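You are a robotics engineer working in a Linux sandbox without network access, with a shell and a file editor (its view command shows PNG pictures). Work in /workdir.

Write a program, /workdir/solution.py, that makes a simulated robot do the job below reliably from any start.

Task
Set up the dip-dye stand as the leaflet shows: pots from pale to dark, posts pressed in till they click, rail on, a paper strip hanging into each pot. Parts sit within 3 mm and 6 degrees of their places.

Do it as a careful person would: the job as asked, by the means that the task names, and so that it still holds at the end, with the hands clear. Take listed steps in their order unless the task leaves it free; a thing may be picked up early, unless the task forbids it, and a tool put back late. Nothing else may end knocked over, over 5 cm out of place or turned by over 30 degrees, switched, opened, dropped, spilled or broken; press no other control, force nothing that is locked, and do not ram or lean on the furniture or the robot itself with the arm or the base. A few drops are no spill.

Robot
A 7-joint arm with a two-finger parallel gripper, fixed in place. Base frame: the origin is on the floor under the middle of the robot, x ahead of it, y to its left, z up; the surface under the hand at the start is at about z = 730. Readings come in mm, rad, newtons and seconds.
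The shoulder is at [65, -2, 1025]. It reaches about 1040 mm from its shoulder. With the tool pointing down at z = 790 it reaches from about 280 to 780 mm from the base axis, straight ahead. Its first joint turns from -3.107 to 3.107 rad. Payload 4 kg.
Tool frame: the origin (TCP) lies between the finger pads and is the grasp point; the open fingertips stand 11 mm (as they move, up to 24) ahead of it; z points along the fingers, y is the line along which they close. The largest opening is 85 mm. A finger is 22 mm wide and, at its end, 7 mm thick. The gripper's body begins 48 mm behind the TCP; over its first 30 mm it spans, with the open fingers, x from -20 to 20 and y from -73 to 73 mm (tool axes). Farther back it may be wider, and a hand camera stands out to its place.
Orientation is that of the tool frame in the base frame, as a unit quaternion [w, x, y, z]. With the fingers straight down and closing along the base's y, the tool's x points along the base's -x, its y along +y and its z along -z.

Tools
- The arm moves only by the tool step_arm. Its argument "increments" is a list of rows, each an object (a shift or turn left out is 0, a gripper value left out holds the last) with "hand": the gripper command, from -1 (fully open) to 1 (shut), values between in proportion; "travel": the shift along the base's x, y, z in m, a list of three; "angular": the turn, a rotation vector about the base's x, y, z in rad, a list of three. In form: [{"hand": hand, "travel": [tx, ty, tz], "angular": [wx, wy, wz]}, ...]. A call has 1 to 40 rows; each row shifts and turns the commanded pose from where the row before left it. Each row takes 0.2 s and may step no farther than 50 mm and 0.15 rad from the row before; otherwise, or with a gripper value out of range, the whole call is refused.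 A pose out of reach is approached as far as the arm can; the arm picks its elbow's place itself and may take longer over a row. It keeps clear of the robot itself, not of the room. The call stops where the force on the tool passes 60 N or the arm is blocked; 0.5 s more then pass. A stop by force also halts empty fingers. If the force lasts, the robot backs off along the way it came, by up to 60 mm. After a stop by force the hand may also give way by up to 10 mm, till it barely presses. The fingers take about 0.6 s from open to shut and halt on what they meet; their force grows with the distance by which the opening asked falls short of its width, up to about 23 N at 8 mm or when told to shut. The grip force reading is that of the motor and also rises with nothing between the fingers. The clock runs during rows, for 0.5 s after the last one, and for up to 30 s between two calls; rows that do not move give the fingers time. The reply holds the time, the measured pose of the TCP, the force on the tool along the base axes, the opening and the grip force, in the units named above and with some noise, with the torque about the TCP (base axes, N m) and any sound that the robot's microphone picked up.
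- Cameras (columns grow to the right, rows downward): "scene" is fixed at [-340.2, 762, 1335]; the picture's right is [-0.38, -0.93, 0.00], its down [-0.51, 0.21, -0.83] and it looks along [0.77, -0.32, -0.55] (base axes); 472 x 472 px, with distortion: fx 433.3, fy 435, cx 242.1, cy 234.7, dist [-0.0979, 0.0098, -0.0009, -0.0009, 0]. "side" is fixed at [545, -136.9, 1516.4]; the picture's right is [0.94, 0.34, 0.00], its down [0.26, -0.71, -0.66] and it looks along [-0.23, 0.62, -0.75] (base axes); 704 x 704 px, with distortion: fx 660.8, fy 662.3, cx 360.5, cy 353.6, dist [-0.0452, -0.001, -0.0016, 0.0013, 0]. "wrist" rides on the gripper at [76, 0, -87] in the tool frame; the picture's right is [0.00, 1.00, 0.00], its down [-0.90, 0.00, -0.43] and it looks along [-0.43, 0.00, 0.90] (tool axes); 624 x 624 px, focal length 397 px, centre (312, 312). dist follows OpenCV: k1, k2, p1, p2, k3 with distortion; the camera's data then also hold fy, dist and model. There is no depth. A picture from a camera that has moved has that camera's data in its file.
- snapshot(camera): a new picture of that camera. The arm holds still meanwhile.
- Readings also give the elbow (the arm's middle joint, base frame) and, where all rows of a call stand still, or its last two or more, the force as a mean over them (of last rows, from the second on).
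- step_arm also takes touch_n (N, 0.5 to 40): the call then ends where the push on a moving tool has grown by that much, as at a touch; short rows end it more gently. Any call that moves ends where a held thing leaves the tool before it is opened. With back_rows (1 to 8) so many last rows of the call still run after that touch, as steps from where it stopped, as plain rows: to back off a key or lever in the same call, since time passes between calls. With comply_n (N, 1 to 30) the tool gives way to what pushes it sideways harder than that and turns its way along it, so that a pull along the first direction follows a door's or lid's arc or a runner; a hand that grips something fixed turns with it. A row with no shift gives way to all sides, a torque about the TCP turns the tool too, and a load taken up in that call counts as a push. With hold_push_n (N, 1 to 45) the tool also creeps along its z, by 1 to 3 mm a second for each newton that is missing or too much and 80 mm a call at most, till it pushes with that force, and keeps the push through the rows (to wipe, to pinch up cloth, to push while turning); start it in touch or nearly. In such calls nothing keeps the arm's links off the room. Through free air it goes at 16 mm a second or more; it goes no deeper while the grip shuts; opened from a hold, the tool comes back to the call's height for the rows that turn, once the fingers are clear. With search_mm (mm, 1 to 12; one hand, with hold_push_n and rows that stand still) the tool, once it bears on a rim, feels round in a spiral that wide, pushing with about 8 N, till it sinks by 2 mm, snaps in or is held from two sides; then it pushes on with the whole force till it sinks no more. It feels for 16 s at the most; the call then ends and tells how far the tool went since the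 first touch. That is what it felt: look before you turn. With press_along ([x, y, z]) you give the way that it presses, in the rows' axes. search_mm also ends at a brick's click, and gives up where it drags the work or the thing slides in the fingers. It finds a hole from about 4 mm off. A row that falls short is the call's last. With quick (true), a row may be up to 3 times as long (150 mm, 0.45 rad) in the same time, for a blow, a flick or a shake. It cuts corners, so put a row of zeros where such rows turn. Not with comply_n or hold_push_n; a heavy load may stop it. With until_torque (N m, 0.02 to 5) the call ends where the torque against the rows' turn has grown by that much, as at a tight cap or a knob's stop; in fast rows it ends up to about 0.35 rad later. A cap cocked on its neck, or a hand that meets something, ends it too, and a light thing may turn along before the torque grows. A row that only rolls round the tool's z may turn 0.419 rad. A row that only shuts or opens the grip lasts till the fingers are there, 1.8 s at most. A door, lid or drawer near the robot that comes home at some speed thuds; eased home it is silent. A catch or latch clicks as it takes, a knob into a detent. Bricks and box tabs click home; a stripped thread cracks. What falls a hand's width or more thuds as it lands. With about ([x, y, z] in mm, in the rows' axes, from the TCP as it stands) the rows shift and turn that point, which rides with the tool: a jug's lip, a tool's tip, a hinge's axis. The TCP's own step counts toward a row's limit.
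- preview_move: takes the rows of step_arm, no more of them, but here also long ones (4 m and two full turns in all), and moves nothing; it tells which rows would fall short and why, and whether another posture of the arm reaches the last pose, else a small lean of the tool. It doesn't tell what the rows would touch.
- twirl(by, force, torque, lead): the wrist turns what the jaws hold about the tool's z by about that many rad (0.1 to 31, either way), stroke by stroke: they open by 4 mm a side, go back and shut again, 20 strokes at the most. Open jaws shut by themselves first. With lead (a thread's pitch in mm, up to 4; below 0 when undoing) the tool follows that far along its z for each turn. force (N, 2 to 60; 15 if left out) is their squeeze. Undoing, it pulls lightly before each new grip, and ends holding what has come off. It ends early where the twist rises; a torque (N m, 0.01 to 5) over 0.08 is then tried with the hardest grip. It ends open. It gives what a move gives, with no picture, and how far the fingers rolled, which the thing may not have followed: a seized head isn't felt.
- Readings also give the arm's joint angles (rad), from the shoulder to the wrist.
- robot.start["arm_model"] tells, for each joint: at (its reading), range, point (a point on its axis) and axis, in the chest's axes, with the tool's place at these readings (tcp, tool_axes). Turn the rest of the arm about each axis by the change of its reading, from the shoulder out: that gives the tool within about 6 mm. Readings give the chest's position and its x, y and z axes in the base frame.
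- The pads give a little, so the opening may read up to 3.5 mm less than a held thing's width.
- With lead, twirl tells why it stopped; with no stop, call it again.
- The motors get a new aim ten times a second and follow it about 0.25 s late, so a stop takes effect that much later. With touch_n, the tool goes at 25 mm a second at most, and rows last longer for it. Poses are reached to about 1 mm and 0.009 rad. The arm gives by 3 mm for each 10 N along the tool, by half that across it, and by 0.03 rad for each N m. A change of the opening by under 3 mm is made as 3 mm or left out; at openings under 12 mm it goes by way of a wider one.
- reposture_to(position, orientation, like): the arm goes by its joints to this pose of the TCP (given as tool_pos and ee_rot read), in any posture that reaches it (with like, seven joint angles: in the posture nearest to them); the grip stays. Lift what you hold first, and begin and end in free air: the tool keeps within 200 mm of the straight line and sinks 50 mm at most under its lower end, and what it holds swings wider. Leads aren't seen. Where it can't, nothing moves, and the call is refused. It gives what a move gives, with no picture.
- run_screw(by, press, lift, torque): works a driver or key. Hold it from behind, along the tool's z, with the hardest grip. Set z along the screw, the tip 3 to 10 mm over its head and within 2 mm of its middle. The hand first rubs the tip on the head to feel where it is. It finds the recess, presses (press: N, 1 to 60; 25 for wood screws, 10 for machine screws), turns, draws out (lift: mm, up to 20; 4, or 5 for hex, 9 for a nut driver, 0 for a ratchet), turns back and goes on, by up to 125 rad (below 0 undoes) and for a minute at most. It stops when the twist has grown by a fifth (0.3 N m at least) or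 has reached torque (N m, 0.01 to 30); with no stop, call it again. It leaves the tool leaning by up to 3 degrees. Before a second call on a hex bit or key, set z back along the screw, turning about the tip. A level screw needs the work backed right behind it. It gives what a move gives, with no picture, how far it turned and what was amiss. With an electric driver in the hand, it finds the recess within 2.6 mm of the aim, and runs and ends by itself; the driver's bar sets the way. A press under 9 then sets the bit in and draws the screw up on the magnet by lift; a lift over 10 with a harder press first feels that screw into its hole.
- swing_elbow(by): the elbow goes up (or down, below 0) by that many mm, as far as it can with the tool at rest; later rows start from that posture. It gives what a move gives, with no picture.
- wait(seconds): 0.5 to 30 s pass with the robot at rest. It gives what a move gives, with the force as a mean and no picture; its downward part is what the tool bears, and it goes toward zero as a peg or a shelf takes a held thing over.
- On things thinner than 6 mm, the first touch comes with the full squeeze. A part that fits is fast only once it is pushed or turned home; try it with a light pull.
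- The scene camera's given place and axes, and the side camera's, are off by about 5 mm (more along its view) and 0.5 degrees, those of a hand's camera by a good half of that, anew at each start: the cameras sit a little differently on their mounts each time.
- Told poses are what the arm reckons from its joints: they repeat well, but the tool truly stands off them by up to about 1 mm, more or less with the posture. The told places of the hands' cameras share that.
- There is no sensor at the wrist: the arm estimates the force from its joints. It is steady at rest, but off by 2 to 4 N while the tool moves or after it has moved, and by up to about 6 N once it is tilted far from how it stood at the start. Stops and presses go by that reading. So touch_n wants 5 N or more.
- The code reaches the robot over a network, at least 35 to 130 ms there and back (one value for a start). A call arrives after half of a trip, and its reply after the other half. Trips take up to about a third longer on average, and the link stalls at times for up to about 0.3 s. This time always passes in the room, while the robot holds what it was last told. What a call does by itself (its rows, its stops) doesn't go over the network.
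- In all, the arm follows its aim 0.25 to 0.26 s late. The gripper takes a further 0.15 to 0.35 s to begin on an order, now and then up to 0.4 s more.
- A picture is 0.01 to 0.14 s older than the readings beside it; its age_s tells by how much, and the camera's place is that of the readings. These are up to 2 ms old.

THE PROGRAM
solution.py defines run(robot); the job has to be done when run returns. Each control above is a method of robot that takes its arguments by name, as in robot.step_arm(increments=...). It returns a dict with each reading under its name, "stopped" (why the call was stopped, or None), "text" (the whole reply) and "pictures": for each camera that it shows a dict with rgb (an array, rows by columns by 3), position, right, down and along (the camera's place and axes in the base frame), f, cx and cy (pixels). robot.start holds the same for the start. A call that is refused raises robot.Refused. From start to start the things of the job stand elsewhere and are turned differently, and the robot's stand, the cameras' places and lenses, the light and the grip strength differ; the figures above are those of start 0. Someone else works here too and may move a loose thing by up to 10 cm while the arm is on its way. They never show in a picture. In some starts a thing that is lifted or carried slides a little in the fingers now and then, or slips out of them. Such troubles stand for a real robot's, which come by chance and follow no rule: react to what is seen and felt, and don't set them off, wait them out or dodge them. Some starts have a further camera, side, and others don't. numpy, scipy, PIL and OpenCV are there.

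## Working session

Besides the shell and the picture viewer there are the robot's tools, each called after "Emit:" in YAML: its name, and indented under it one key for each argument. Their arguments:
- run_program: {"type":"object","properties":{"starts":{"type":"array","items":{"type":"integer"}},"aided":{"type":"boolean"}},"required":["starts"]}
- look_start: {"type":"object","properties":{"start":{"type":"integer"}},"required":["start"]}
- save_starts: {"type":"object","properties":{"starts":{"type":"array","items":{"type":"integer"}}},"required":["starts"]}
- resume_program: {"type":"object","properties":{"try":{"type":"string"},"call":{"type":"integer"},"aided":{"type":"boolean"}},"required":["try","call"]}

Start 0 reads:
clock: 0.0
tool_pos: [208.9, 387.9, 1050.5]
ee_rot: [0.0, 0.0, 1.0, 0.001]
ft_force: [0.0, 0.0, 0.0]
wrist_torque: [0.0, 0.0, 0.0]
width: 85.1
finger_force: 0.0
joint angles: [1.196, 0.262, -0.005, 1.538, 0.002, 1.34, 1.939]
elbow: [105.1, 100.1, 1431.0]
chest position: [-0.0, 0.1, 1025.0]
chest axes: [[1.0, 0.0, 0.0], [0.0, 1.0, 0.0], [0.0, 0.0, 1.0]]
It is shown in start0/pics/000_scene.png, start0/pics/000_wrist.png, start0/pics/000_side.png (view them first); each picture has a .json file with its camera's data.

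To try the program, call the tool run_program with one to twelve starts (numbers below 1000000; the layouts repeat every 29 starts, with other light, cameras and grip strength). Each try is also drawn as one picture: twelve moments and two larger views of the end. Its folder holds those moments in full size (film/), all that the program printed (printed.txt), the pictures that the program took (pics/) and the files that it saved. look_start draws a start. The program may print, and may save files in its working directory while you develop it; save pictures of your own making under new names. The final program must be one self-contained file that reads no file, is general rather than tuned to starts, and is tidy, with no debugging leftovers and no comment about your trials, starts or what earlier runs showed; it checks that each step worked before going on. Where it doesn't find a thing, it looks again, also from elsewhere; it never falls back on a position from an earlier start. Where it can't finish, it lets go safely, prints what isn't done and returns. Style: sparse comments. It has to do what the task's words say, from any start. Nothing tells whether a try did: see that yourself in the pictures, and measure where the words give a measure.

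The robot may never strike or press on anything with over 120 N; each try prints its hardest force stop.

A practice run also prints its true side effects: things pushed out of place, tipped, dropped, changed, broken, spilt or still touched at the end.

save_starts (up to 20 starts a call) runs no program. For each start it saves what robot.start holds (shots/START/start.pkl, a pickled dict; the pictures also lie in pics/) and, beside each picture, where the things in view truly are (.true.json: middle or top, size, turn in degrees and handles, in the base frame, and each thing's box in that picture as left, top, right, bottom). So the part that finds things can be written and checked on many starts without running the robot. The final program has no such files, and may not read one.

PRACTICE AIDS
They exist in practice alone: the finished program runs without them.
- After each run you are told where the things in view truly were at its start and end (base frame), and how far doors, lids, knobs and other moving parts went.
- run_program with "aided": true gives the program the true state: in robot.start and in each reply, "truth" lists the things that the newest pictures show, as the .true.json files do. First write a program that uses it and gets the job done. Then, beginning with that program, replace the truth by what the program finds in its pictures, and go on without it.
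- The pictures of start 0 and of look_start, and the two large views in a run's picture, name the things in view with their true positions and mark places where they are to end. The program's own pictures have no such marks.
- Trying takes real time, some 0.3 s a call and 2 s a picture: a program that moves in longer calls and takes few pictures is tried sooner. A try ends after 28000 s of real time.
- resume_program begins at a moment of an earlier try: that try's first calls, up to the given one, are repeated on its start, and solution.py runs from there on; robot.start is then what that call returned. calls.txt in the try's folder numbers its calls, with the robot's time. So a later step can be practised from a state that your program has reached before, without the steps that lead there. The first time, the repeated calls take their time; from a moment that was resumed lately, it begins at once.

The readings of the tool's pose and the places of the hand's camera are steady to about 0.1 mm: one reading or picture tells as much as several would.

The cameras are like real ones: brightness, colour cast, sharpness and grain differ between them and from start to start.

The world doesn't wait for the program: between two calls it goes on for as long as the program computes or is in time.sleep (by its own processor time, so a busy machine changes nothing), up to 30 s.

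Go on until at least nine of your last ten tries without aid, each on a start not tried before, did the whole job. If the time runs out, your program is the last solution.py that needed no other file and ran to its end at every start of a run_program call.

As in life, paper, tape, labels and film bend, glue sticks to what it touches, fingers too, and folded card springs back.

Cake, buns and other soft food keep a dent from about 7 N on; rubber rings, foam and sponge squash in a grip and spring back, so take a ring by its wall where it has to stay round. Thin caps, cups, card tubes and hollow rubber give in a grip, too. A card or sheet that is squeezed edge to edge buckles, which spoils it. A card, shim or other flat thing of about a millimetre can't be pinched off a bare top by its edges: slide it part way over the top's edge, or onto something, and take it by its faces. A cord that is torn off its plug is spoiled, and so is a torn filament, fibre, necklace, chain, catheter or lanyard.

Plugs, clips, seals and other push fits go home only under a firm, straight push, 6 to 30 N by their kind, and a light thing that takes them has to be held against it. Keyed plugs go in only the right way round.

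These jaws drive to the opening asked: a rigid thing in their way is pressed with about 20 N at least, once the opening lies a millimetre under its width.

```bash
cd /workdir; ls -laR . | head -50; cat start0/pics/*.json; nproc; free -g; python3 -c "import cv2,scipy,numpy;print(cv2.__version__,scipy.__version__,numpy.__version__)"; python3 --version
```

```text
.:
total 16
drwxr-xr-x  4 agent agent 4096 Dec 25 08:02 .
drwxr-xr-x 22 root  root  4096 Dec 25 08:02 ..
drwxr-xr-x  2 agent agent 4096 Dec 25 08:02 pics
drwxr-xr-x  3 agent agent 4096 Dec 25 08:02 start0

./pics:
total 8
drwxr-xr-x 2 agent agent 4096 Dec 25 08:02 .
drwxr-xr-x 4 agent agent 4096 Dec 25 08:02 ..

./start0:
total 12
drwxr-xr-x 3 agent agent 4096 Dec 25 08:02 .
drwxr-xr-x 4 agent agent 4096 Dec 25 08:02 ..
drwxr-xr-x 2 agent agent 4096 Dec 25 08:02 pics

./start0/pics:
total 1636
drwxr-xr-x 2 agent agent   4096 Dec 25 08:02 .
drwxr-xr-x 3 agent agent   4096 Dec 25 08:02 ..
-rw-r--r-- 1 agent agent    276 Jan  1  1970 000_scene.json
-rw-r--r-- 1 agent agent 356856 Jan  1  1970 000_scene.png
-rw-r--r-- 1 agent agent    275 Jan  1  1970 000_side.json
-rw-r--r-- 1 agent agent 768281 Jan  1  1970 000_side.png
-rw-r--r-- 1 agent agent    192 Jan  1  1970 000_wrist.json
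-rw-r--r-- 1 agent agent 521954 Jan  1  1970 000_wrist.png
{"position": [-340.2, 762.0, 1335.0], "right": [-0.3789, -0.9254, 0.0], "down": [-0.5104, 0.209, -0.8342], "along": [0.772, -0.3161, -0.5515], "f": 433.3, "cx": 242.1, "cy": 234.7, "fy": 435.0, "dist": [-0.0979, 0.0098, -0.0009, -0.0009, 0], "model": "radial", "age_s": 0.106}{"position": [545.0, -136.9, 1516.4], "right": [0.9393, 0.3431, 0.0], "down": [0.2582, -0.7069, -0.6585], "along": [-0.2259, 0.6185, -0.7526], "f": 660.8, "cx": 360.5, "cy": 353.6, "fy": 662.3, "dist": [-0.0452, -0.001, -0.0016, 0.0013, 0], "model": "radial", "age_s": 0.071}{"position": [132.8, 387.7, 1136.3], "right": [-0.0002, 1.0, 0.0015], "down": [0.903, -0.0004, 0.4297], "along": [0.4297, 0.0015, -0.903], "f": 397.1, "cx": 312.0, "cy": 312.0, "age_s": 0.036}2
               total        used        free      shared  buff/cache   available
Mem:               3           0           3           0           0           3
Swap:              0           0           0
4.12.0 1.16.1 2.3.5
Python 3.13.15
```

View /workdir/start0/pics/000_scene.png

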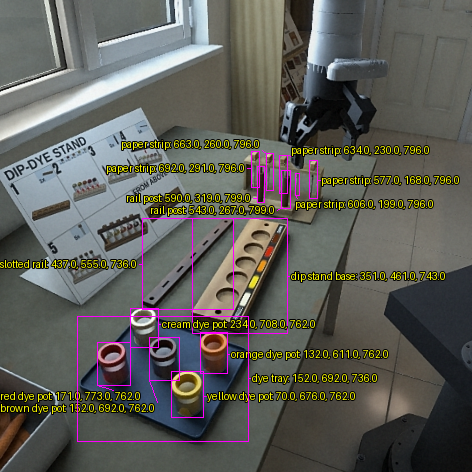

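View /workdir/start0/pics/000_wrist.png

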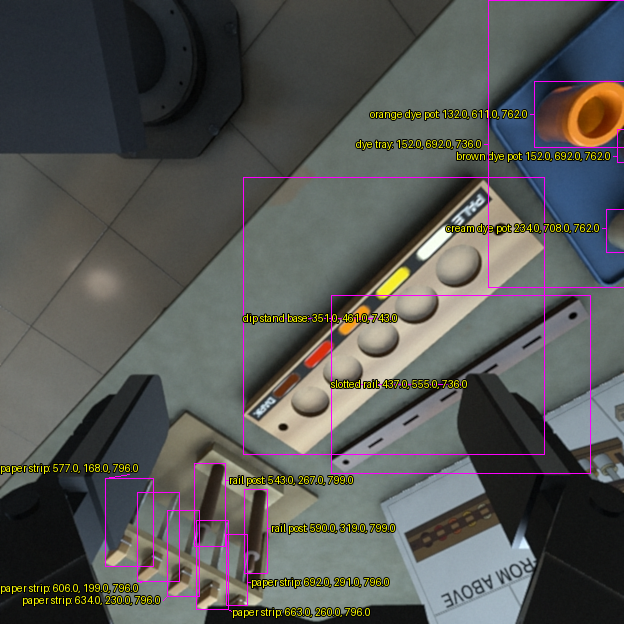

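View /workdir/start0/pics/000_side.png

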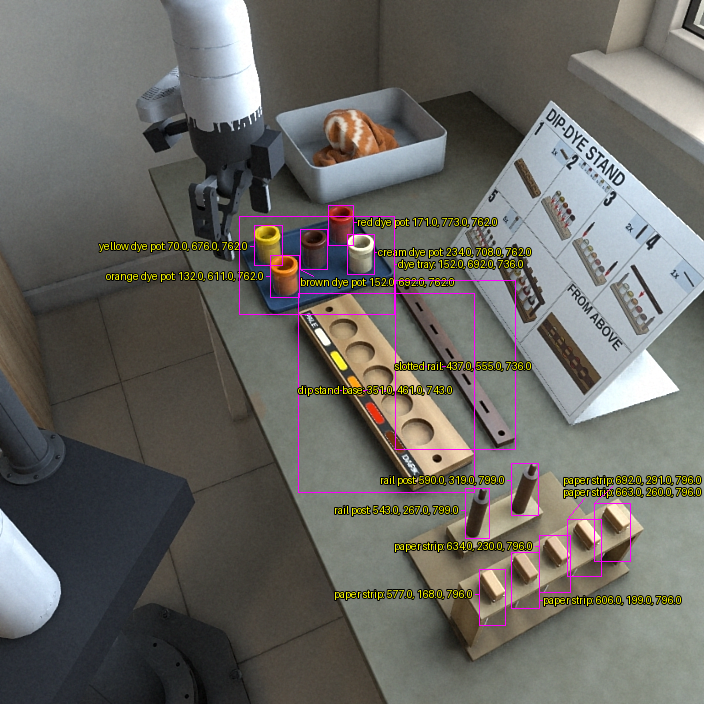

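Emit:
save_starts:
  starts: [0,1,2,3,4,5,6,7,8,9,10,11,12,13,14]

```text
shots/0: start.pkl, pics/000_scene.true.json, pics/000_wrist.true.json, pics/000_side.true.json
shots/1: start.pkl, pics/000_scene.true.json, pics/000_wrist.true.json, pics/000_side.true.json
shots/2: start.pkl, pics/000_scene.true.json, pics/000_wrist.true.json, pics/000_side.true.json
shots/3: start.pkl, pics/000_scene.true.json, pics/000_wrist.true.json, pics/000_side.true.json
shots/4: start.pkl, pics/000_scene.true.json, pics/000_wrist.true.json, pics/000_side.true.json
shots/5: start.pkl, pics/000_scene.true.json, pics/000_wrist.true.json, pics/000_side.true.json
shots/6: start.pkl, pics/000_scene.true.json, pics/000_wrist.true.json, pics/000_side.true.json
shots/7: start.pkl, pics/000_scene.true.json, pics/000_wrist.true.json, pics/000_side.true.json
shots/8: start.pkl, pics/000_scene.true.json, pics/000_wrist.true.json, pics/000_side.true.json
shots/9: start.pkl, pics/000_scene.true.json, pics/000_wrist.true.json, pics/000_side.true.json
shots/10: start.pkl, pics/000_scene.true.json, pics/000_wrist.true.json, pics/000_side.true.json
shots/11: start.pkl, pics/000_scene.true.json, pics/000_wrist.true.json, pics/000_side.true.json
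shots/12: start.pkl, pics/000_scene.true.json, pics/000_wrist.true.json, pics/000_side.true.json
shots/13: start.pkl, pics/000_scene.true.json, pics/000_wrist.true.json, pics/000_side.true.json
shots/14: start.pkl, pics/000_scene.true.json, pics/000_wrist.true.json, pics/000_side.true.json
```

```bash
cd /workdir; ls -R shots | head -40; cat shots/0/pics/*side*.true.json
```

```text
shots:
0
1
10
11
12
13
14
2
3
4
5
6
7
8
9

shots/0:
pics
start.pkl

shots/0/pics:
000_scene.json
000_scene.png
000_scene.true.json
000_side.json
000_side.png
000_side.true.json
000_wrist.json
000_wrist.png
000_wrist.true.json

shots/1:
pics
start.pkl

shots/1/pics:
000_scene.json
000_scene.png
000_scene.true.json
{"time_s": 0.0, "things": [{"name": "dip stand base", "centre": [351.0, 461.0, 743.0], "size": [360.0, 96.0, 26.0], "yaw": -42.0, "tilt": 0, "foot_top_z": [730.0, 756.0], "box": [298, 293, 474, 492]}, {"name": "cream dye pot", "centre": [234.0, 708.0, 762.0], "size": [46.0, 46.0, 56.0], "yaw": -46.0, "tilt": 0, "foot_top_z": [734.0, 790.0], "box": [347, 234, 374, 274]}, {"name": "yellow dye pot", "centre": [70.0, 676.0, 762.0], "size": [46.0, 46.0, 56.0], "yaw": -46.0, "tilt": 0, "foot_top_z": [734.0, 790.0], "box": [254, 225, 282, 265]}, {"name": "orange dye pot", "centre": [132.0, 611.0, 762.0], "size": [46.0, 46.0, 56.0], "yaw": -46.0, "tilt": 0, "foot_top_z": [734.0, 790.0], "box": [270, 255, 299, 297]}, {"name": "red dye pot", "centre": [171.0, 773.0, 762.0], "size": [46.0, 46.0, 56.0], "yaw": -46.0, "tilt": 0, "foot_top_z": [734.0, 790.0], "box": [328, 205, 353, 245]}, {"name": "brown dye pot", "centre": [152.0, 692.0, 762.0], "size": [46.0, 46.0, 56.0], "yaw": -46.0, "tilt": 0, "foot_top_z": [734.0, 790.0], "box": [300, 229, 327, 269]}, {"name": "slotted rail", "centre": [437.0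, 555.0, 736.0], "size": [352.0, 28.0, 12.0], "yaw": -48.0, "tilt": 0, "foot_top_z": [730.0, 742.0], "box": [395, 280, 515, 449]}, {"name": "paper strip", "centre": [577.0, 168.0, 796.0], "size": [28.0, 13.0, 108.0], "yaw": -43.0, "tilt": 0, "foot_top_z": [742.0, 850.0], "box": [479, 569, 505, 625]}, {"name": "paper strip", "centre": [606.0, 199.0, 796.0], "size": [28.0, 13.0, 108.0], "yaw": -43.0, "tilt": 0, "foot_top_z": [742.0, 850.0], "box": [511, 552, 539, 608]}, {"name": "paper strip", "centre": [634.0, 230.0, 796.0], "size": [28.0, 13.0, 108.0], "yaw": -43.0, "tilt": 0, "foot_top_z": [742.0, 850.0], "box": [539, 535, 570, 592]}, {"name": "paper strip", "centre": [663.0, 260.0, 796.0], "size": [28.0, 13.0, 108.0], "yaw": -43.0, "tilt": 0, "foot_top_z": [742.0, 850.0], "box": [567, 519, 601, 576]}, {"name": "paper strip", "centre": [692.0, 291.0, 796.0], "size": [28.0, 13.0, 108.0], "yaw": -43.0, "tilt": 0, "foot_top_z": [742.0, 850.0], "box": [594, 503, 630, 561]}, {"name": "rail post", "centre": [543.0, 267.0, 799.0], "size": [18.0, 18.0, 115.0], "yaw": -43.0, "tilt": 0, "foot_top_z": [742.0, 857.0], "box": [465, 488, 489, 538]}, {"name": "rail post", "centre": [590.0, 319.0, 799.0], "size": [18.0, 18.0, 115.0], "yaw": -43.0, "tilt": 0, "foot_top_z": [742.0, 857.0], "box": [511, 463, 538, 515]}, {"name": "dye tray", "centre": [152.0, 692.0, 736.0], "size": [190.0, 230.0, 12.0], "yaw": -46.0, "tilt": 0, "foot_top_z": [730.0, 742.0], "box": [239, 216, 394, 314]}]}
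```

Emit:
save_starts:
  starts: [15,16,17,18,19,20,21,22,23,24,25,26,27,28]

```text
shots/15: start.pkl, pics/000_scene.true.json, pics/000_wrist.true.json, pics/000_side.true.json
shots/16: start.pkl, pics/000_scene.true.json, pics/000_wrist.true.json, pics/000_side.true.json
shots/17: start.pkl, pics/000_scene.true.json, pics/000_wrist.true.json, pics/000_side.true.json
shots/18: start.pkl, pics/000_scene.true.json, pics/000_wrist.true.json, pics/000_side.true.json
shots/19: start.pkl, pics/000_scene.true.json, pics/000_wrist.true.json, pics/000_side.true.json
shots/20: start.pkl, pics/000_scene.true.json, pics/000_wrist.true.json, pics/000_side.true.json
shots/21: start.pkl, pics/000_scene.true.json, pics/000_wrist.true.json, pics/000_side.true.json
shots/22: start.pkl, pics/000_scene.true.json, pics/000_wrist.true.json, pics/000_side.true.json
shots/23: start.pkl, pics/000_scene.true.json, pics/000_wrist.true.json, pics/000_side.true.json
shots/24: start.pkl, pics/000_scene.true.json, pics/000_wrist.true.json, pics/000_side.true.json
shots/25: start.pkl, pics/000_scene.true.json, pics/000_wrist.true.json, pics/000_side.true.json
shots/26: start.pkl, pics/000_scene.true.json, pics/000_wrist.true.json, pics/000_side.true.json
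shots/27: start.pkl, pics/000_scene.true.json, pics/000_wrist.true.json, pics/000_side.true.json
shots/28: start.pkl, pics/000_scene.true.json, pics/000_wrist.true.json, pics/000_side.true.json
```

```bash
cd /workdir; cat > show.py <<'E'
import json,glob,pickle,sys
import numpy as np
for s in range(29):
    try: st=pickle.load(open(f'shots/{s}/start.pkl','rb'))
    except Exception as e: print(s,e); continue
    T={}
    for f in glob.glob(f'shots/{s}/pics/*.true.json'):
        for t in json.load(open(f))['things']:
            T[(t['name'],tuple(t['centre']))]=t
    print('==',s,list(st['pictures']),st['tool_pos'],st['ee_rot'],st['pictures']['scene']['position'])
    for k,t in sorted(T.items()):
        print('   ',t['name'],t['centre'],t['size'],t['yaw'])
E
python3 show.py | head -150; python3 -c "
import pickle
st=pickle.load(open('/workdir/shots/0/start.pkl','rb'))
for k,v in st.items():
    if k!='pictures': print(k,v)
for k,v in st['pictures'].items(): print(k,{a:b for a,b in v.items() if a!='rgb'})
"
```

```text
== 0 ['scene', 'wrist', 'side'] [208.9, 387.9, 1050.5] [0.0, 0.0, 1.0, 0.001] [-340.2  762.  1335. ]
    brown dye pot [152.0, 692.0, 762.0] [46.0, 46.0, 56.0] -46.0
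    cream dye pot [234.0, 708.0, 762.0] [46.0, 46.0, 56.0] -46.0
    dip stand base [351.0, 461.0, 743.0] [360.0, 96.0, 26.0] -42.0
    dye tray [152.0, 692.0, 736.0] [190.0, 230.0, 12.0] -46.0
    orange dye pot [132.0, 611.0, 762.0] [46.0, 46.0, 56.0] -46.0
    paper strip [577.0, 168.0, 796.0] [28.0, 13.0, 108.0] -43.0
    paper strip [606.0, 199.0, 796.0] [28.0, 13.0, 108.0] -43.0
    paper strip [634.0, 230.0, 796.0] [28.0, 13.0, 108.0] -43.0
    paper strip [663.0, 260.0, 796.0] [28.0, 13.0, 108.0] -43.0
    paper strip [692.0, 291.0, 796.0] [28.0, 13.0, 108.0] -43.0
    rail post [543.0, 267.0, 799.0] [18.0, 18.0, 115.0] -43.0
    rail post [590.0, 319.0, 799.0] [18.0, 18.0, 115.0] -43.0
    red dye pot [171.0, 773.0, 762.0] [46.0, 46.0, 56.0] -46.0
    slotted rail [437.0, 555.0, 736.0] [352.0, 28.0, 12.0] -48.0
    yellow dye pot [70.0, 676.0, 762.0] [46.0, 46.0, 56.0] -46.0
== 1 ['scene', 'wrist', 'side'] [442.4, 315.5, 1059.0] [0.0, 0.0, 1.0, 0.0] [ 541.8 -438.6 1867.2]
    brown dye pot [115.0, 604.0, 762.0] [46.0, 46.0, 56.0] -51.0
    cream dye pot [198.0, 613.0, 762.0] [46.0, 46.0, 56.0] -51.0
    dip stand base [354.0, 354.0, 743.0] [360.0, 96.0, 26.0] -42.0
    dip stand leaflet [539.0, 589.0, 863.0] [420.0, 193.0, 265.0] -44.0
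    orange dye pot [90.0, 524.0, 762.0] [46.0, 46.0, 56.0] -51.0
    paper strip [540.0, 67.0, 796.0] [28.0, 13.0, 108.0] -59.0
    paper strip [576.0, 89.0, 796.0] [28.0, 13.0, 108.0] -59.0
    paper strip [612.0, 110.0, 796.0] [28.0, 13.0, 108.0] -59.0
    paper strip [648.0, 132.0, 796.0] [28.0, 13.0, 108.0] -59.0
    paper strip [684.0, 154.0, 796.0] [28.0, 13.0, 108.0] -59.0
    rail post [534.0, 172.0, 799.0] [18.0, 18.0, 115.0] -59.0
    rail post [594.0, 208.0, 799.0] [18.0, 18.0, 115.0] -59.0
    red dye pot [141.0, 683.0, 762.0] [46.0, 46.0, 56.0] -51.0
    slotted rail [424.0, 421.0, 736.0] [352.0, 28.0, 12.0] -44.0
    strip holder [589.0, 149.0, 780.0] [160.0, 230.0, 100.0] -59.0
    yellow dye pot [33.0, 594.0, 762.0] [46.0, 46.0, 56.0] -51.0
== 2 ['scene', 'wrist', 'side'] [489.1, 119.2, 1008.5] [0.001, 0.0, 1.0, 0.0] [-296.6  772.2 1556.1]
    brown dye pot [34.0, 738.0, 762.0] [46.0, 46.0, 56.0] -49.0
    cream dye pot [116.0, 750.0, 762.0] [46.0, 46.0, 56.0] -49.0
    dip stand base [246.0, 508.0, 743.0] [360.0, 96.0, 26.0] -49.0
    orange dye pot [11.0, 658.0, 762.0] [46.0, 46.0, 56.0] -49.0
    paper strip [456.0, 204.0, 796.0] [28.0, 13.0, 108.0] -56.0
    paper strip [491.0, 228.0, 796.0] [28.0, 13.0, 108.0] -56.0
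    paper strip [526.0, 252.0, 796.0] [28.0, 13.0, 108.0] -56.0
    paper strip [560.0, 276.0, 796.0] [28.0, 13.0, 108.0] -56.0
    paper strip [595.0, 299.0, 796.0] [28.0, 13.0, 108.0] -56.0
    rail post [444.0, 309.0, 799.0] [18.0, 18.0, 115.0] -56.0
    rail post [502.0, 348.0, 799.0] [18.0, 18.0, 115.0] -56.0
    red dye pot [57.0, 818.0, 762.0] [46.0, 46.0, 56.0] -49.0
    slotted rail [355.0, 565.0, 736.0] [352.0, 28.0, 12.0] -51.0
    strip holder [500.0, 289.0, 780.0] [160.0, 230.0, 100.0] -56.0
    yellow dye pot [-49.0, 725.0, 762.0] [46.0, 46.0, 56.0] -49.0
== 3 ['scene', 'wrist', 'side'] [-14.8, 454.7, 1040.3] [0.0, -0.001, 1.0, 0.001] [ 523.9 -132.6 1496. ]
    brown dye pot [69.0, 764.0, 762.0] [46.0, 46.0, 56.0] -49.0
    cream dye pot [151.0, 776.0, 762.0] [46.0, 46.0, 56.0] -49.0
    dip stand base [255.0, 476.0, 743.0] [360.0, 96.0, 26.0] -52.0
    dye tray [69.0, 764.0, 736.0] [190.0, 230.0, 12.0] -49.0
    orange dye pot [45.0, 684.0, 762.0] [46.0, 46.0, 56.0] -49.0
    paper strip [467.0, 206.0, 796.0] [28.0, 13.0, 108.0] -45.0
    paper strip [497.0, 235.0, 796.0] [28.0, 13.0, 108.0] -45.0
    paper strip [527.0, 265.0, 796.0] [28.0, 13.0, 108.0] -45.0
    paper strip [556.0, 295.0, 796.0] [28.0, 13.0, 108.0] -45.0
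    paper strip [586.0, 325.0, 796.0] [28.0, 13.0, 108.0] -45.0
    rail post [436.0, 306.0, 799.0] [18.0, 18.0, 115.0] -45.0
    rail post [486.0, 356.0, 799.0] [18.0, 18.0, 115.0] -45.0
    red dye pot [92.0, 844.0, 762.0] [46.0, 46.0, 56.0] -49.0
    slotted rail [337.0, 587.0, 736.0] [352.0, 28.0, 12.0] -56.0
    yellow dye pot [-14.0, 753.0, 762.0] [46.0, 46.0, 56.0] -49.0
== 4 ['scene', 'wrist', 'side'] [421.3, 183.9, 1006.8] [0.0, 0.0, 1.0, 0.0] [-229.7  690.2 1528.4]
    brown dye pot [133.0, 655.0, 762.0] [46.0, 46.0, 56.0] -38.0
    cream dye pot [211.0, 681.0, 762.0] [46.0, 46.0, 56.0] -38.0
    dip stand base [344.0, 406.0, 743.0] [360.0, 96.0, 26.0] -50.0
    orange dye pot [124.0, 572.0, 762.0] [46.0, 46.0, 56.0] -38.0
    paper strip [538.0, 135.0, 796.0] [28.0, 13.0, 108.0] -45.0
    paper strip [568.0, 165.0, 796.0] [28.0, 13.0, 108.0] -45.0
    paper strip [598.0, 194.0, 796.0] [28.0, 13.0, 108.0] -45.0
    paper strip [627.0, 224.0, 796.0] [28.0, 13.0, 108.0] -45.0
    paper strip [657.0, 254.0, 796.0] [28.0, 13.0, 108.0] -45.0
    rail post [507.0, 235.0, 799.0] [18.0, 18.0, 115.0] -45.0
    rail post [556.0, 285.0, 799.0] [18.0, 18.0, 115.0] -45.0
    red dye pot [141.0, 737.0, 762.0] [46.0, 46.0, 56.0] -38.0
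    slotted rail [416.0, 490.0, 736.0] [352.0, 28.0, 12.0] -42.0
    strip holder [566.0, 226.0, 780.0] [160.0, 230.0, 100.0] -45.0
    yellow dye pot [54.0, 628.0, 762.0] [46.0, 46.0, 56.0] -38.0
== 5 ['scene', 'wrist', 'side'] [100.4, 448.7, 1011.1] [0.0, 0.0, 1.0, 0.0] [ 592.7 -335.3 1731.6]
    brown dye pot [74.0, 769.0, 762.0] [46.0, 46.0, 56.0] -52.0
    cream dye pot [157.0, 777.0, 762.0] [46.0, 46.0, 56.0] -52.0
    dip stand base [310.0, 512.0, 743.0] [360.0, 96.0, 26.0] -37.0
    dye tray [74.0, 769.0, 736.0] [190.0, 230.0, 12.0] -52.0
    orange dye pot [47.0, 690.0, 762.0] [46.0, 46.0, 56.0] -52.0
    paper strip [503.0, 241.0, 796.0] [28.0, 13.0, 108.0] -45.0
    paper strip [532.0, 271.0, 796.0] [28.0, 13.0, 108.0] -45.0
    paper strip [562.0, 301.0, 796.0] [28.0, 13.0, 108.0] -45.0
    paper strip [592.0, 330.0, 796.0] [28.0, 13.0, 108.0] -45.0
    paper strip [622.0, 360.0, 796.0] [28.0, 13.0, 108.0] -45.0
    rail post [472.0, 342.0, 799.0] [18.0, 18.0, 115.0] -45.0
    rail post [521.0, 391.0, 799.0] [18.0, 18.0, 115.0] -45.0
    red dye pot [101.0, 847.0, 762.0] [46.0, 46.0, 56.0] -52.0
    slotted rail [383.0, 609.0, 736.0] [352.0, 28.0, 12.0] -39.0
    yellow dye pot [-9.0, 761.0, 762.0] [46.0, 46.0, 56.0] -52.0
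== 6 ['scene', 'wrist', 'side'] [279.6, 364.6, 1011.8] [0.0, 0.0, 1.0, -0.001] [-441.8  467.3 1384.7]
    brown dye pot [114.0, 660.0, 762.0] [46.0, 46.0, 56.0] -48.0
    cream dye pot [196.0, 673.0, 762.0] [46.0, 46.0, 56.0] -48.0
    dip stand base [334.0, 405.0, 743.0] [360.0, 96.0, 26.0] -29.0
    dip stand leaflet [540.0, 651.0, 863.0] [420.0, 193.0, 265.0] -47.0
    orange dye pot [92.0, 580.0, 762.0] [46.0, 46.0, 56.0] -48.0
    paper strip [535.0, 130.0, 796.0] [28.0, 13.0, 108.0] -50.0
    paper strip [567.0, 157.0, 796.0] [28.0, 13.0, 108.0] -50.0
    paper strip [599.0, 185.0, 796.0] [28.0, 13.0, 108.0] -50.0
    paper strip [631.0, 212.0, 796.0] [28.0, 13.0, 108.0] -50.0
    paper strip [663.0, 239.0, 796.0] [28.0, 13.0, 108.0] -50.0
    rail post [512.0, 233.0, 799.0] [18.0, 18.0, 115.0] -50.0
    rail post [565.0, 278.0, 799.0] [18.0, 18.0, 115.0] -50.0
    red dye pot [136.0, 740.0, 762.0] [46.0, 46.0, 56.0] -48.0
    slotted rail [432.0, 502.0, 736.0] [352.0, 28.0, 12.0] -43.0
    strip holder [570.0, 219.0, 780.0] [160.0, 230.0, 100.0] -50.0
    yellow dye pot [32.0, 647.0, 762.0] [46.0, 46.0, 56.0] -48.0
== 7 ['scene', 'wrist', 'side'] [156.6, 432.6, 1040.5] [0.0, 0.0, 1.0, 0.0] [-161.4  818.1 1380.1]
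    brown dye pot [223.0, 622.0, 762.0] [46.0, 46.0, 56.0] -46.0
    cream dye pot [305.0, 639.0, 762.0] [46.0, 46.0, 56.0] -46.0
    dip stand base [424.0, 404.0, 743.0] [360.0, 96.0, 26.0] -41.0
    dye tray [223.0, 622.0, 736.0] [190.0, 230.0, 12.0] -46.0
    orange dye pot [205.0, 541.0, 762.0] [46.0, 46.0, 56.0] -46.0
    paper strip [642.0, 99.0, 796.0] [28.0, 13.0, 108.0] -47.0
    paper strip [672.0, 127.0, 796.0] [28.0, 13.0, 108.0] -47.0
    paper strip [703.0, 156.0, 796.0] [28.0, 13.0, 108.0] -47.0
    paper strip [734.0, 184.0, 796.0] [28.0, 13.0, 108.0] -47.0
    paper strip [765.0, 213.0, 796.0] [28.0, 13.0, 108.0] -47.0
    rail post [614.0, 200.0, 799.0] [18.0, 18.0, 115.0] -47.0
    rail post [665.0, 248.0, 799.0] [18.0, 18.0, 115.0] -47.0
    red dye pot [242.0, 703.0, 762.0] [46.0, 46.0, 56.0] -46.0
    slotted rail [536.0, 469.0, 736.0] [352.0, 28.0, 12.0] -49.0
    yellow dye pot [142.0, 605.0, 762.0] [46.0, 46.0, 56.0] -46.0
== 8 ['scene', 'wrist', 'side'] [66.7, 454.8, 1034.5] [0.0, 0.0, 1.0, 0.0] [ 541.7 -293.5 1395.6]
    brown dye pot [144.0, 688.0, 762.0] [46.0, 46.0, 56.0] -50.0
    cream dye pot [227.0, 699.0, 762.0] [46.0, 46.0, 56.0] -50.0
    dip stand base [336.0, 429.0, 743.0] [360.0, 96.0, 26.0] -52.0
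    dye tray [144.0, 688.0, 736.0] [190.0, 230.0, 12.0] -50.0
    orange dye pot [120.0, 609.0, 762.0] [46.0, 46.0, 56.0] -50.0
    paper strip [525.0, 131.0, 796.0] [28.0, 13.0, 108.0] -54.0
    paper strip [559.0, 156.0, 796.0] [28.0, 13.0, 108.0] -54.0
    paper strip [593.0, 181.0, 796.0] [28.0, 13.0, 108.0] -54.0
    paper strip [627.0, 206.0, 796.0] [28.0, 13.0, 108.0] -54.0
    paper strip [661.0, 231.0, 796.0] [28.0, 13.0, 108.0] -54.0
    rail post [510.0, 235.0, 799.0] [18.0, 18.0, 115.0] -54.0
    rail post [566.0, 277.0, 799.0] [18.0, 18.0, 115.0] -54.0
    red dye pot [169.0, 768.0, 762.0] [46.0, 46.0, 56.0] -50.0
    slotted rail [412.0, 518.0, 736.0] [352.0, 28.0, 12.0] -46.0
    yellow dye pot [62.0, 678.0, 762.0] [46.0, 46.0, 56.0] -50.0
== 9 ['scene', 'wrist', 'side'] [37.1, 374.4, 1084.8] [0.0, 0.0, 1.0, -0.001] [-246.9  658.  1500.5]
    brown dye pot [150.0, 628.0, 762.0] [46.0, 46.0, 56.0] -44.0
    cream dye pot [231.0, 646.0, 762.0] [46.0, 46.0, 56.0] -44.0
    dip stand base [365.0, 419.0, 743.0] [360.0, 96.0, 26.0] -40.0
stopped None
text clock: 0.0
tool_pos: [208.9, 387.9, 1050.5]
ee_rot: [0.0, 0.0, 1.0, 0.001]
ft_force: [0.0, 0.0, 0.0]
wrist_torque: [0.0, 0.0, 0.0]
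width: 85.1
finger_force: 0.0
joint angles: [1.196, 0.262, -0.005, 1.538, 0.002, 1.34, 1.939]
elbow: [105.1, 100.1, 1431.0]
chest position: [-0.0, 0.1, 1025.0]
chest axes: [[1.0, 0.0, 0.0], [0.0, 1.0, 0.0], [0.0, 0.0, 1.0]]
clock 0.0
tool_pos [208.9, 387.9, 1050.5]
ee_rot [0.0, 0.0, 1.0, 0.001]
ft_force [0.0, 0.0, 0.0]
wrist_torque [0.0, 0.0, 0.0]
width 85.1
finger_force 0.0
joint angles [1.196, 0.262, -0.005, 1.538, 0.002, 1.34, 1.939]
elbow [105.1, 100.1, 1431.0]
chest position [-0.0, 0.1, 1025.0]
chest axes [[1.0, 0.0, 0.0], [0.0, 1.0, 0.0], [0.0, 0.0, 1.0]]
arm_model {'at': [1.19625, 0.2625, -0.00576, 1.53746, 0.00122, 1.34041, 1.93958], 'range': [[-3.05433, 3.05433], [-2.19911, 2.19911], [-3.05433, 3.05433], [0.03491, 2.53073], [-3.05433, 3.05433], [-2.04204, 2.04204], [-3.05433, 3.05433]], 'point': [[60.0, 0.0, -128.4], [65.0, -2.0, 0.0], [90.9, 46.5, 203.2], [104.9, 99.6, 406.4], [172.2, 291.3, 359.0], [209.2, 387.6, 334.9], [209.1, 387.8, 167.5]], 'axis': [[0.0, 0.0, 1.0], [-0.9307, 0.3659, 0.0], [-0.095, -0.2415, -0.9657], [-0.9326, 0.3608, 0.0015], [-0.351, -0.9084, 0.2272], [-0.9328, 0.3605, 0.0002], [-0.0002, -0.0013, 1.0]], 'slides': [False, False, False, False, False, False, False], 'tcp': [209.1, 388.0, 25.4], 'tool_axes': [[-1.0, 0.0, -0.0002], [0.0, 1.0, 0.0013], [0.0002, 0.0013, -1.0]]}
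scene {'position': array([-340.2,  762. , 1335. ]), 'right': array([-0.3789, -0.9254,  0.    ]), 'down': array([-0.5104,  0.209 , -0.8342]), 'along': array([ 0.772 , -0.3161, -0.5515]), 'f': 433.3, 'cx': 242.1, 'cy': 234.7, 'fy': 435.0, 'dist': array([-0.0979,  0.0098, -0.0009, -0.0009,  0.    ]), 'model': 'radial', 'age_s': 0.106}
wrist {'position': array([ 132.8,  387.7, 1136.3]), 'right': array([-2.0e-04,  1.0e+00,  1.5e-03]), 'down': array([ 9.030e-01, -4.000e-04,  4.297e-01]), 'along': array([ 0.4297,  0.0015, -0.903 ]), 'f': 397.1, 'cx': 312.0, 'cy': 312.0, 'age_s': 0.036}
side {'position': array([ 545. , -136.9, 1516.4]), 'right': array([0.9393, 0.3431, 0.    ]), 'down': array([ 0.2582, -0.7069, -0.6585]), 'along': array([-0.2259,  0.6185, -0.7526]), 'f': 660.8, 'cx': 360.5, 'cy': 353.6, 'fy': 662.3, 'dist': array([-0.0452, -0.001 , -0.0016,  0.0013,  0.    ]), 'model': 'radial', 'age_s': 0.071}Traceback (most recent call last):
  File "/workdir/show.py", line 12, in <module>
    print('   ',t['name'],t['centre'],t['size'],t['yaw'])
    ~~~~~^^^^^^^^^^^^^^^^^^^^^^^^^^^^^^^^^^^^^^^^^^^^^^^^
BrokenPipeError: [Errno 32] Broken pipe
```

```bash
cd /workdir; cat > show2.py <<'E'
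import json,glob,pickle,sys
import numpy as np, cv2
for s in range(29):
    st=pickle.load(open(f'shots/{s}/start.pkl','rb'))
    T={}
    for f in glob.glob(f'shots/{s}/pics/*.true.json'):
        for t in json.load(open(f))['things']:
            T[(t['name'],tuple(t['centre']))]=t
    o=[]
    for k,t in sorted(T.items()):
        if t['name'] in('dip stand base','slotted rail','brown dye pot','strip holder','dip stand leaflet'):
            o.append('%s %d,%d,%d/%d'%(t['name'].split()[-1][:4],*t['centre'],t['yaw']))
        elif 'pot' not in t['name'] and t['name'] not in ('paper strip','rail post','dye tray'): o.append(t['name'])
    strips=[t['centre'] for t in T.values() if t['name']=='paper strip']
    print(s,np.round(st['tool_pos']),'|'.join(o), 'far strip %.0f'%max(np.hypot(c[0],c[1]) for c in strips), 'far pot %.0f'%max(np.hypot(*t['centre'][:2]) for t in T.values() if 'pot' in t['name']), st['arm_model']['point'][1], st['chest position'])
for cam,sz in (('scene',400),('side',400),('wrist',400)):
  for part in range(2):
    ims=[]
    for s in range(part*15,part*15+15):
        if s>28: ims.append(np.zeros((sz,sz,3),np.uint8)); continue
        st=pickle.load(open(f'shots/{s}/start.pkl','rb'))
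        im=cv2.resize(st['pictures'][cam]['rgb'][:,:,::-1],(sz,sz),interpolation=cv2.INTER_AREA)
        cv2.putText(im,str(s),(5,25),0,0.8,(0,255,255),2)
        ims.append(im)
    cv2.imwrite(f'pics/m_{cam}_{part}.png',np.vstack([np.hstack(ims[i*5:i*5+5]) for i in range(3)]))
E
python3 show2.py
```

```text
0 [ 209.  388. 1050.] pot 152,692,762/-46|base 351,461,743/-42|rail 437,555,736/-48 far strip 751 far pot 792 [65.0, -2.0, 0.0] [-0.0, 0.1, 1025.0]
1 [ 442.  316. 1059.] pot 115,604,762/-51|base 354,354,743/-42|leaf 539,589,863/-44|rail 424,421,736/-44|hold 589,149,780/-59 far strip 701 far pot 697 [63.2, -4.3, 0.0] [0.0, -0.0, 1024.8]
2 [ 489.  119. 1008.] pot 34,738,762/-49|base 246,508,743/-49|rail 355,565,736/-51|hold 500,289,780/-56 far strip 666 far pot 820 [58.5, -5.2, 0.0] [-0.1, -0.0, 1024.8]
3 [ -15.  455. 1040.] pot 69,764,762/-49|base 255,476,743/-52|rail 337,587,736/-56 far strip 670 far pot 849 [65.4, 0.2, 0.0] [0.0, 0.0, 1025.0]
4 [ 421.  184. 1007.] pot 133,655,762/-38|base 344,406,743/-50|rail 416,490,736/-42|hold 566,226,780/-45 far strip 704 far pot 750 [59.8, -5.4, 0.0] [0.0, -0.0, 1024.8]
5 [ 100.  449. 1011.] pot 74,769,762/-52|base 310,512,743/-37|rail 383,609,736/-39 far strip 719 far pot 853 [65.3, -0.7, 0.0] [-0.1, 0.0, 1024.7]
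6 [ 280.  365. 1012.] pot 114,660,762/-48|base 334,405,743/-29|leaf 540,651,863/-47|rail 432,502,736/-43|hold 570,219,780/-50 far strip 705 far pot 752 [64.5, -2.9, 0.0] [0.0, -0.1, 1024.8]
7 [ 157.  433. 1040.] pot 223,622,762/-46|base 424,404,743/-41|rail 536,469,736/-49 far strip 794 far pot 743 [65.2, -1.5, 0.0] [0.1, 0.1, 1024.7]
8 [  67.  455. 1034.] pot 144,688,762/-50|base 336,429,743/-52|rail 412,518,736/-46 far strip 700 far pot 786 [65.4, -0.3, 0.0] [0.1, -0.1, 1024.6]
9 [  37.  374. 1085.] pot 150,628,762/-44|base 365,419,743/-40|rail 461,474,736/-44 far strip 729 far pot 728 [65.4, 0.3, 0.0] [0.1, 0.1, 1024.9]
10 [ 118.  444. 1065.] pot 9,703,762/-47|base 215,462,743/-34|rail 294,552,736/-43 far strip 616 far pot 785 [65.4, -0.2, 0.0] [0.0, -0.3, 1024.9]
11 [ 466.  157. 1036.] pot 180,674,762/-44|base 389,425,743/-31|rail 489,504,736/-44|hold 636,226,780/-45 far strip 771 far pot 781 [59.1, -5.3, 0.0] [-0.0, -0.2, 1025.0]
12 [ 416.  195. 1012.] pot 203,685,762/-49|base 403,435,743/-52|rail 480,512,736/-44|hold 628,226,780/-49 far strip 762 far pot 798 [60.3, -5.4, 0.0] [0.0, -0.0, 1024.7]
13 [  14.  459. 1010.] pot 127,740,762/-51|base 316,486,743/-44|rail 417,546,736/-40 far strip 728 far pot 832 [65.4, 0.5, 0.0] [-0.1, -0.0, 1024.8]
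14 [ 353.  320. 1039.] pot 122,681,762/-45|base 351,418,743/-37|leaf 559,632,863/-60|rail 433,495,736/-47|hold 565,216,780/-49 far strip 699 far pot 776 [64.0, -3.6, 0.0] [0.1, -0.0, 1024.8]
15 [376. 310. 996.] pot 13,694,762/-49|base 230,483,743/-40|leaf 440,699,863/-51|rail 327,537,736/-47|hold 456,254,780/-52 far strip 612 far pot 775 [63.4, -4.2, 0.0] [0.1, 0.0, 1024.8]
16 [ 191.  453. 1018.] pot 109,666,762/-44|base 331,407,743/-33|leaf 543,628,863/-41|rail 434,504,736/-42 far strip 714 far pot 759 [65.2, -1.5, 0.0] [-0.1, 0.1, 1024.8]
17 [ 320.  330. 1084.] pot 188,643,762/-39|base 406,416,743/-38|rail 487,492,736/-43 far strip 771 far pot 752 [64.2, -3.4, 0.0] [0.1, -0.1, 1024.7]
18 [ 286.  360. 1078.] pot 154,695,762/-39|base 371,434,743/-34|rail 448,551,736/-37 far strip 760 far pot 795 [64.6, -2.8, 0.0] [0.1, -0.0, 1025.1]
19 [ 321.  333. 1088.] pot 78,627,762/-37|base 300,382,743/-47|leaf 535,618,863/-64|rail 374,459,736/-40|hold 539,180,780/-39 far strip 663 far pot 715 [64.3, -3.3, 0.0] [0.0, 0.0, 1024.7]
20 [197. 420. 990.] pot 45,735,762/-47|base 241,502,743/-43|leaf 493,694,863/-51|rail 351,569,736/-34|hold 495,294,780/-46 far strip 669 far pot 819 [65.1, -1.7, 0.0] [0.1, 0.1, 1024.9]
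21 [ 448.  104. 1096.] pot 197,653,762/-40|base 410,413,743/-37|rail 477,499,736/-47|hold 636,226,780/-45 far strip 771 far pot 765 [57.3, -4.6, 0.0] [0.2, -0.2, 1024.7]
22 [ 437.  125. 1087.] pot 54,692,762/-43|base 260,451,743/-36|rail 346,516,736/-45|hold 495,215,780/-45 far strip 635 far pot 777 [57.5, -4.8, 0.0] [-0.1, -0.1, 1024.8]
23 [  63.  456. 1001.] pot 84,776,762/-53|base 292,524,743/-54|rail 402,603,736/-37 far strip 710 far pot 861 [65.4, -0.1, 0.0] [0.1, 0.0, 1024.9]
24 [ 362.  331. 1073.] pot 220,644,762/-47|base 444,396,743/-50|rail 515,493,736/-46 far strip 782 far pot 764 [64.0, -3.6, 0.0] [-0.0, -0.0, 1024.8]
25 [431. 135. 999.] pot 226,707,762/-45|base 429,442,743/-43|rail 526,530,736/-48|hold 667,262,780/-51 far strip 811 far pot 825 [58.5, -5.2, 0.0] [-0.1, 0.1, 1024.8]
26 [  74.  423. 1062.] pot 220,632,762/-48|base 433,390,743/-44|rail 531,456,736/-41 far strip 788 far pot 752 [65.4, -0.3, 0.0] [-0.0, 0.1, 1024.8]
27 [  75.  445. 1052.] pot 180,601,762/-45|base 372,354,743/-25|rail 492,432,736/-46 far strip 752 far pot 710 [65.4, -0.2, 0.0] [0.0, 0.1, 1024.8]
28 [ 360.  286. 1065.] pot 269,676,762/-48|base 455,429,743/-44|rail 544,492,736/-38 far strip 834 far pot 810 [63.4, -4.1, 0.0] [0.1, 0.1, 1024.8]
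```

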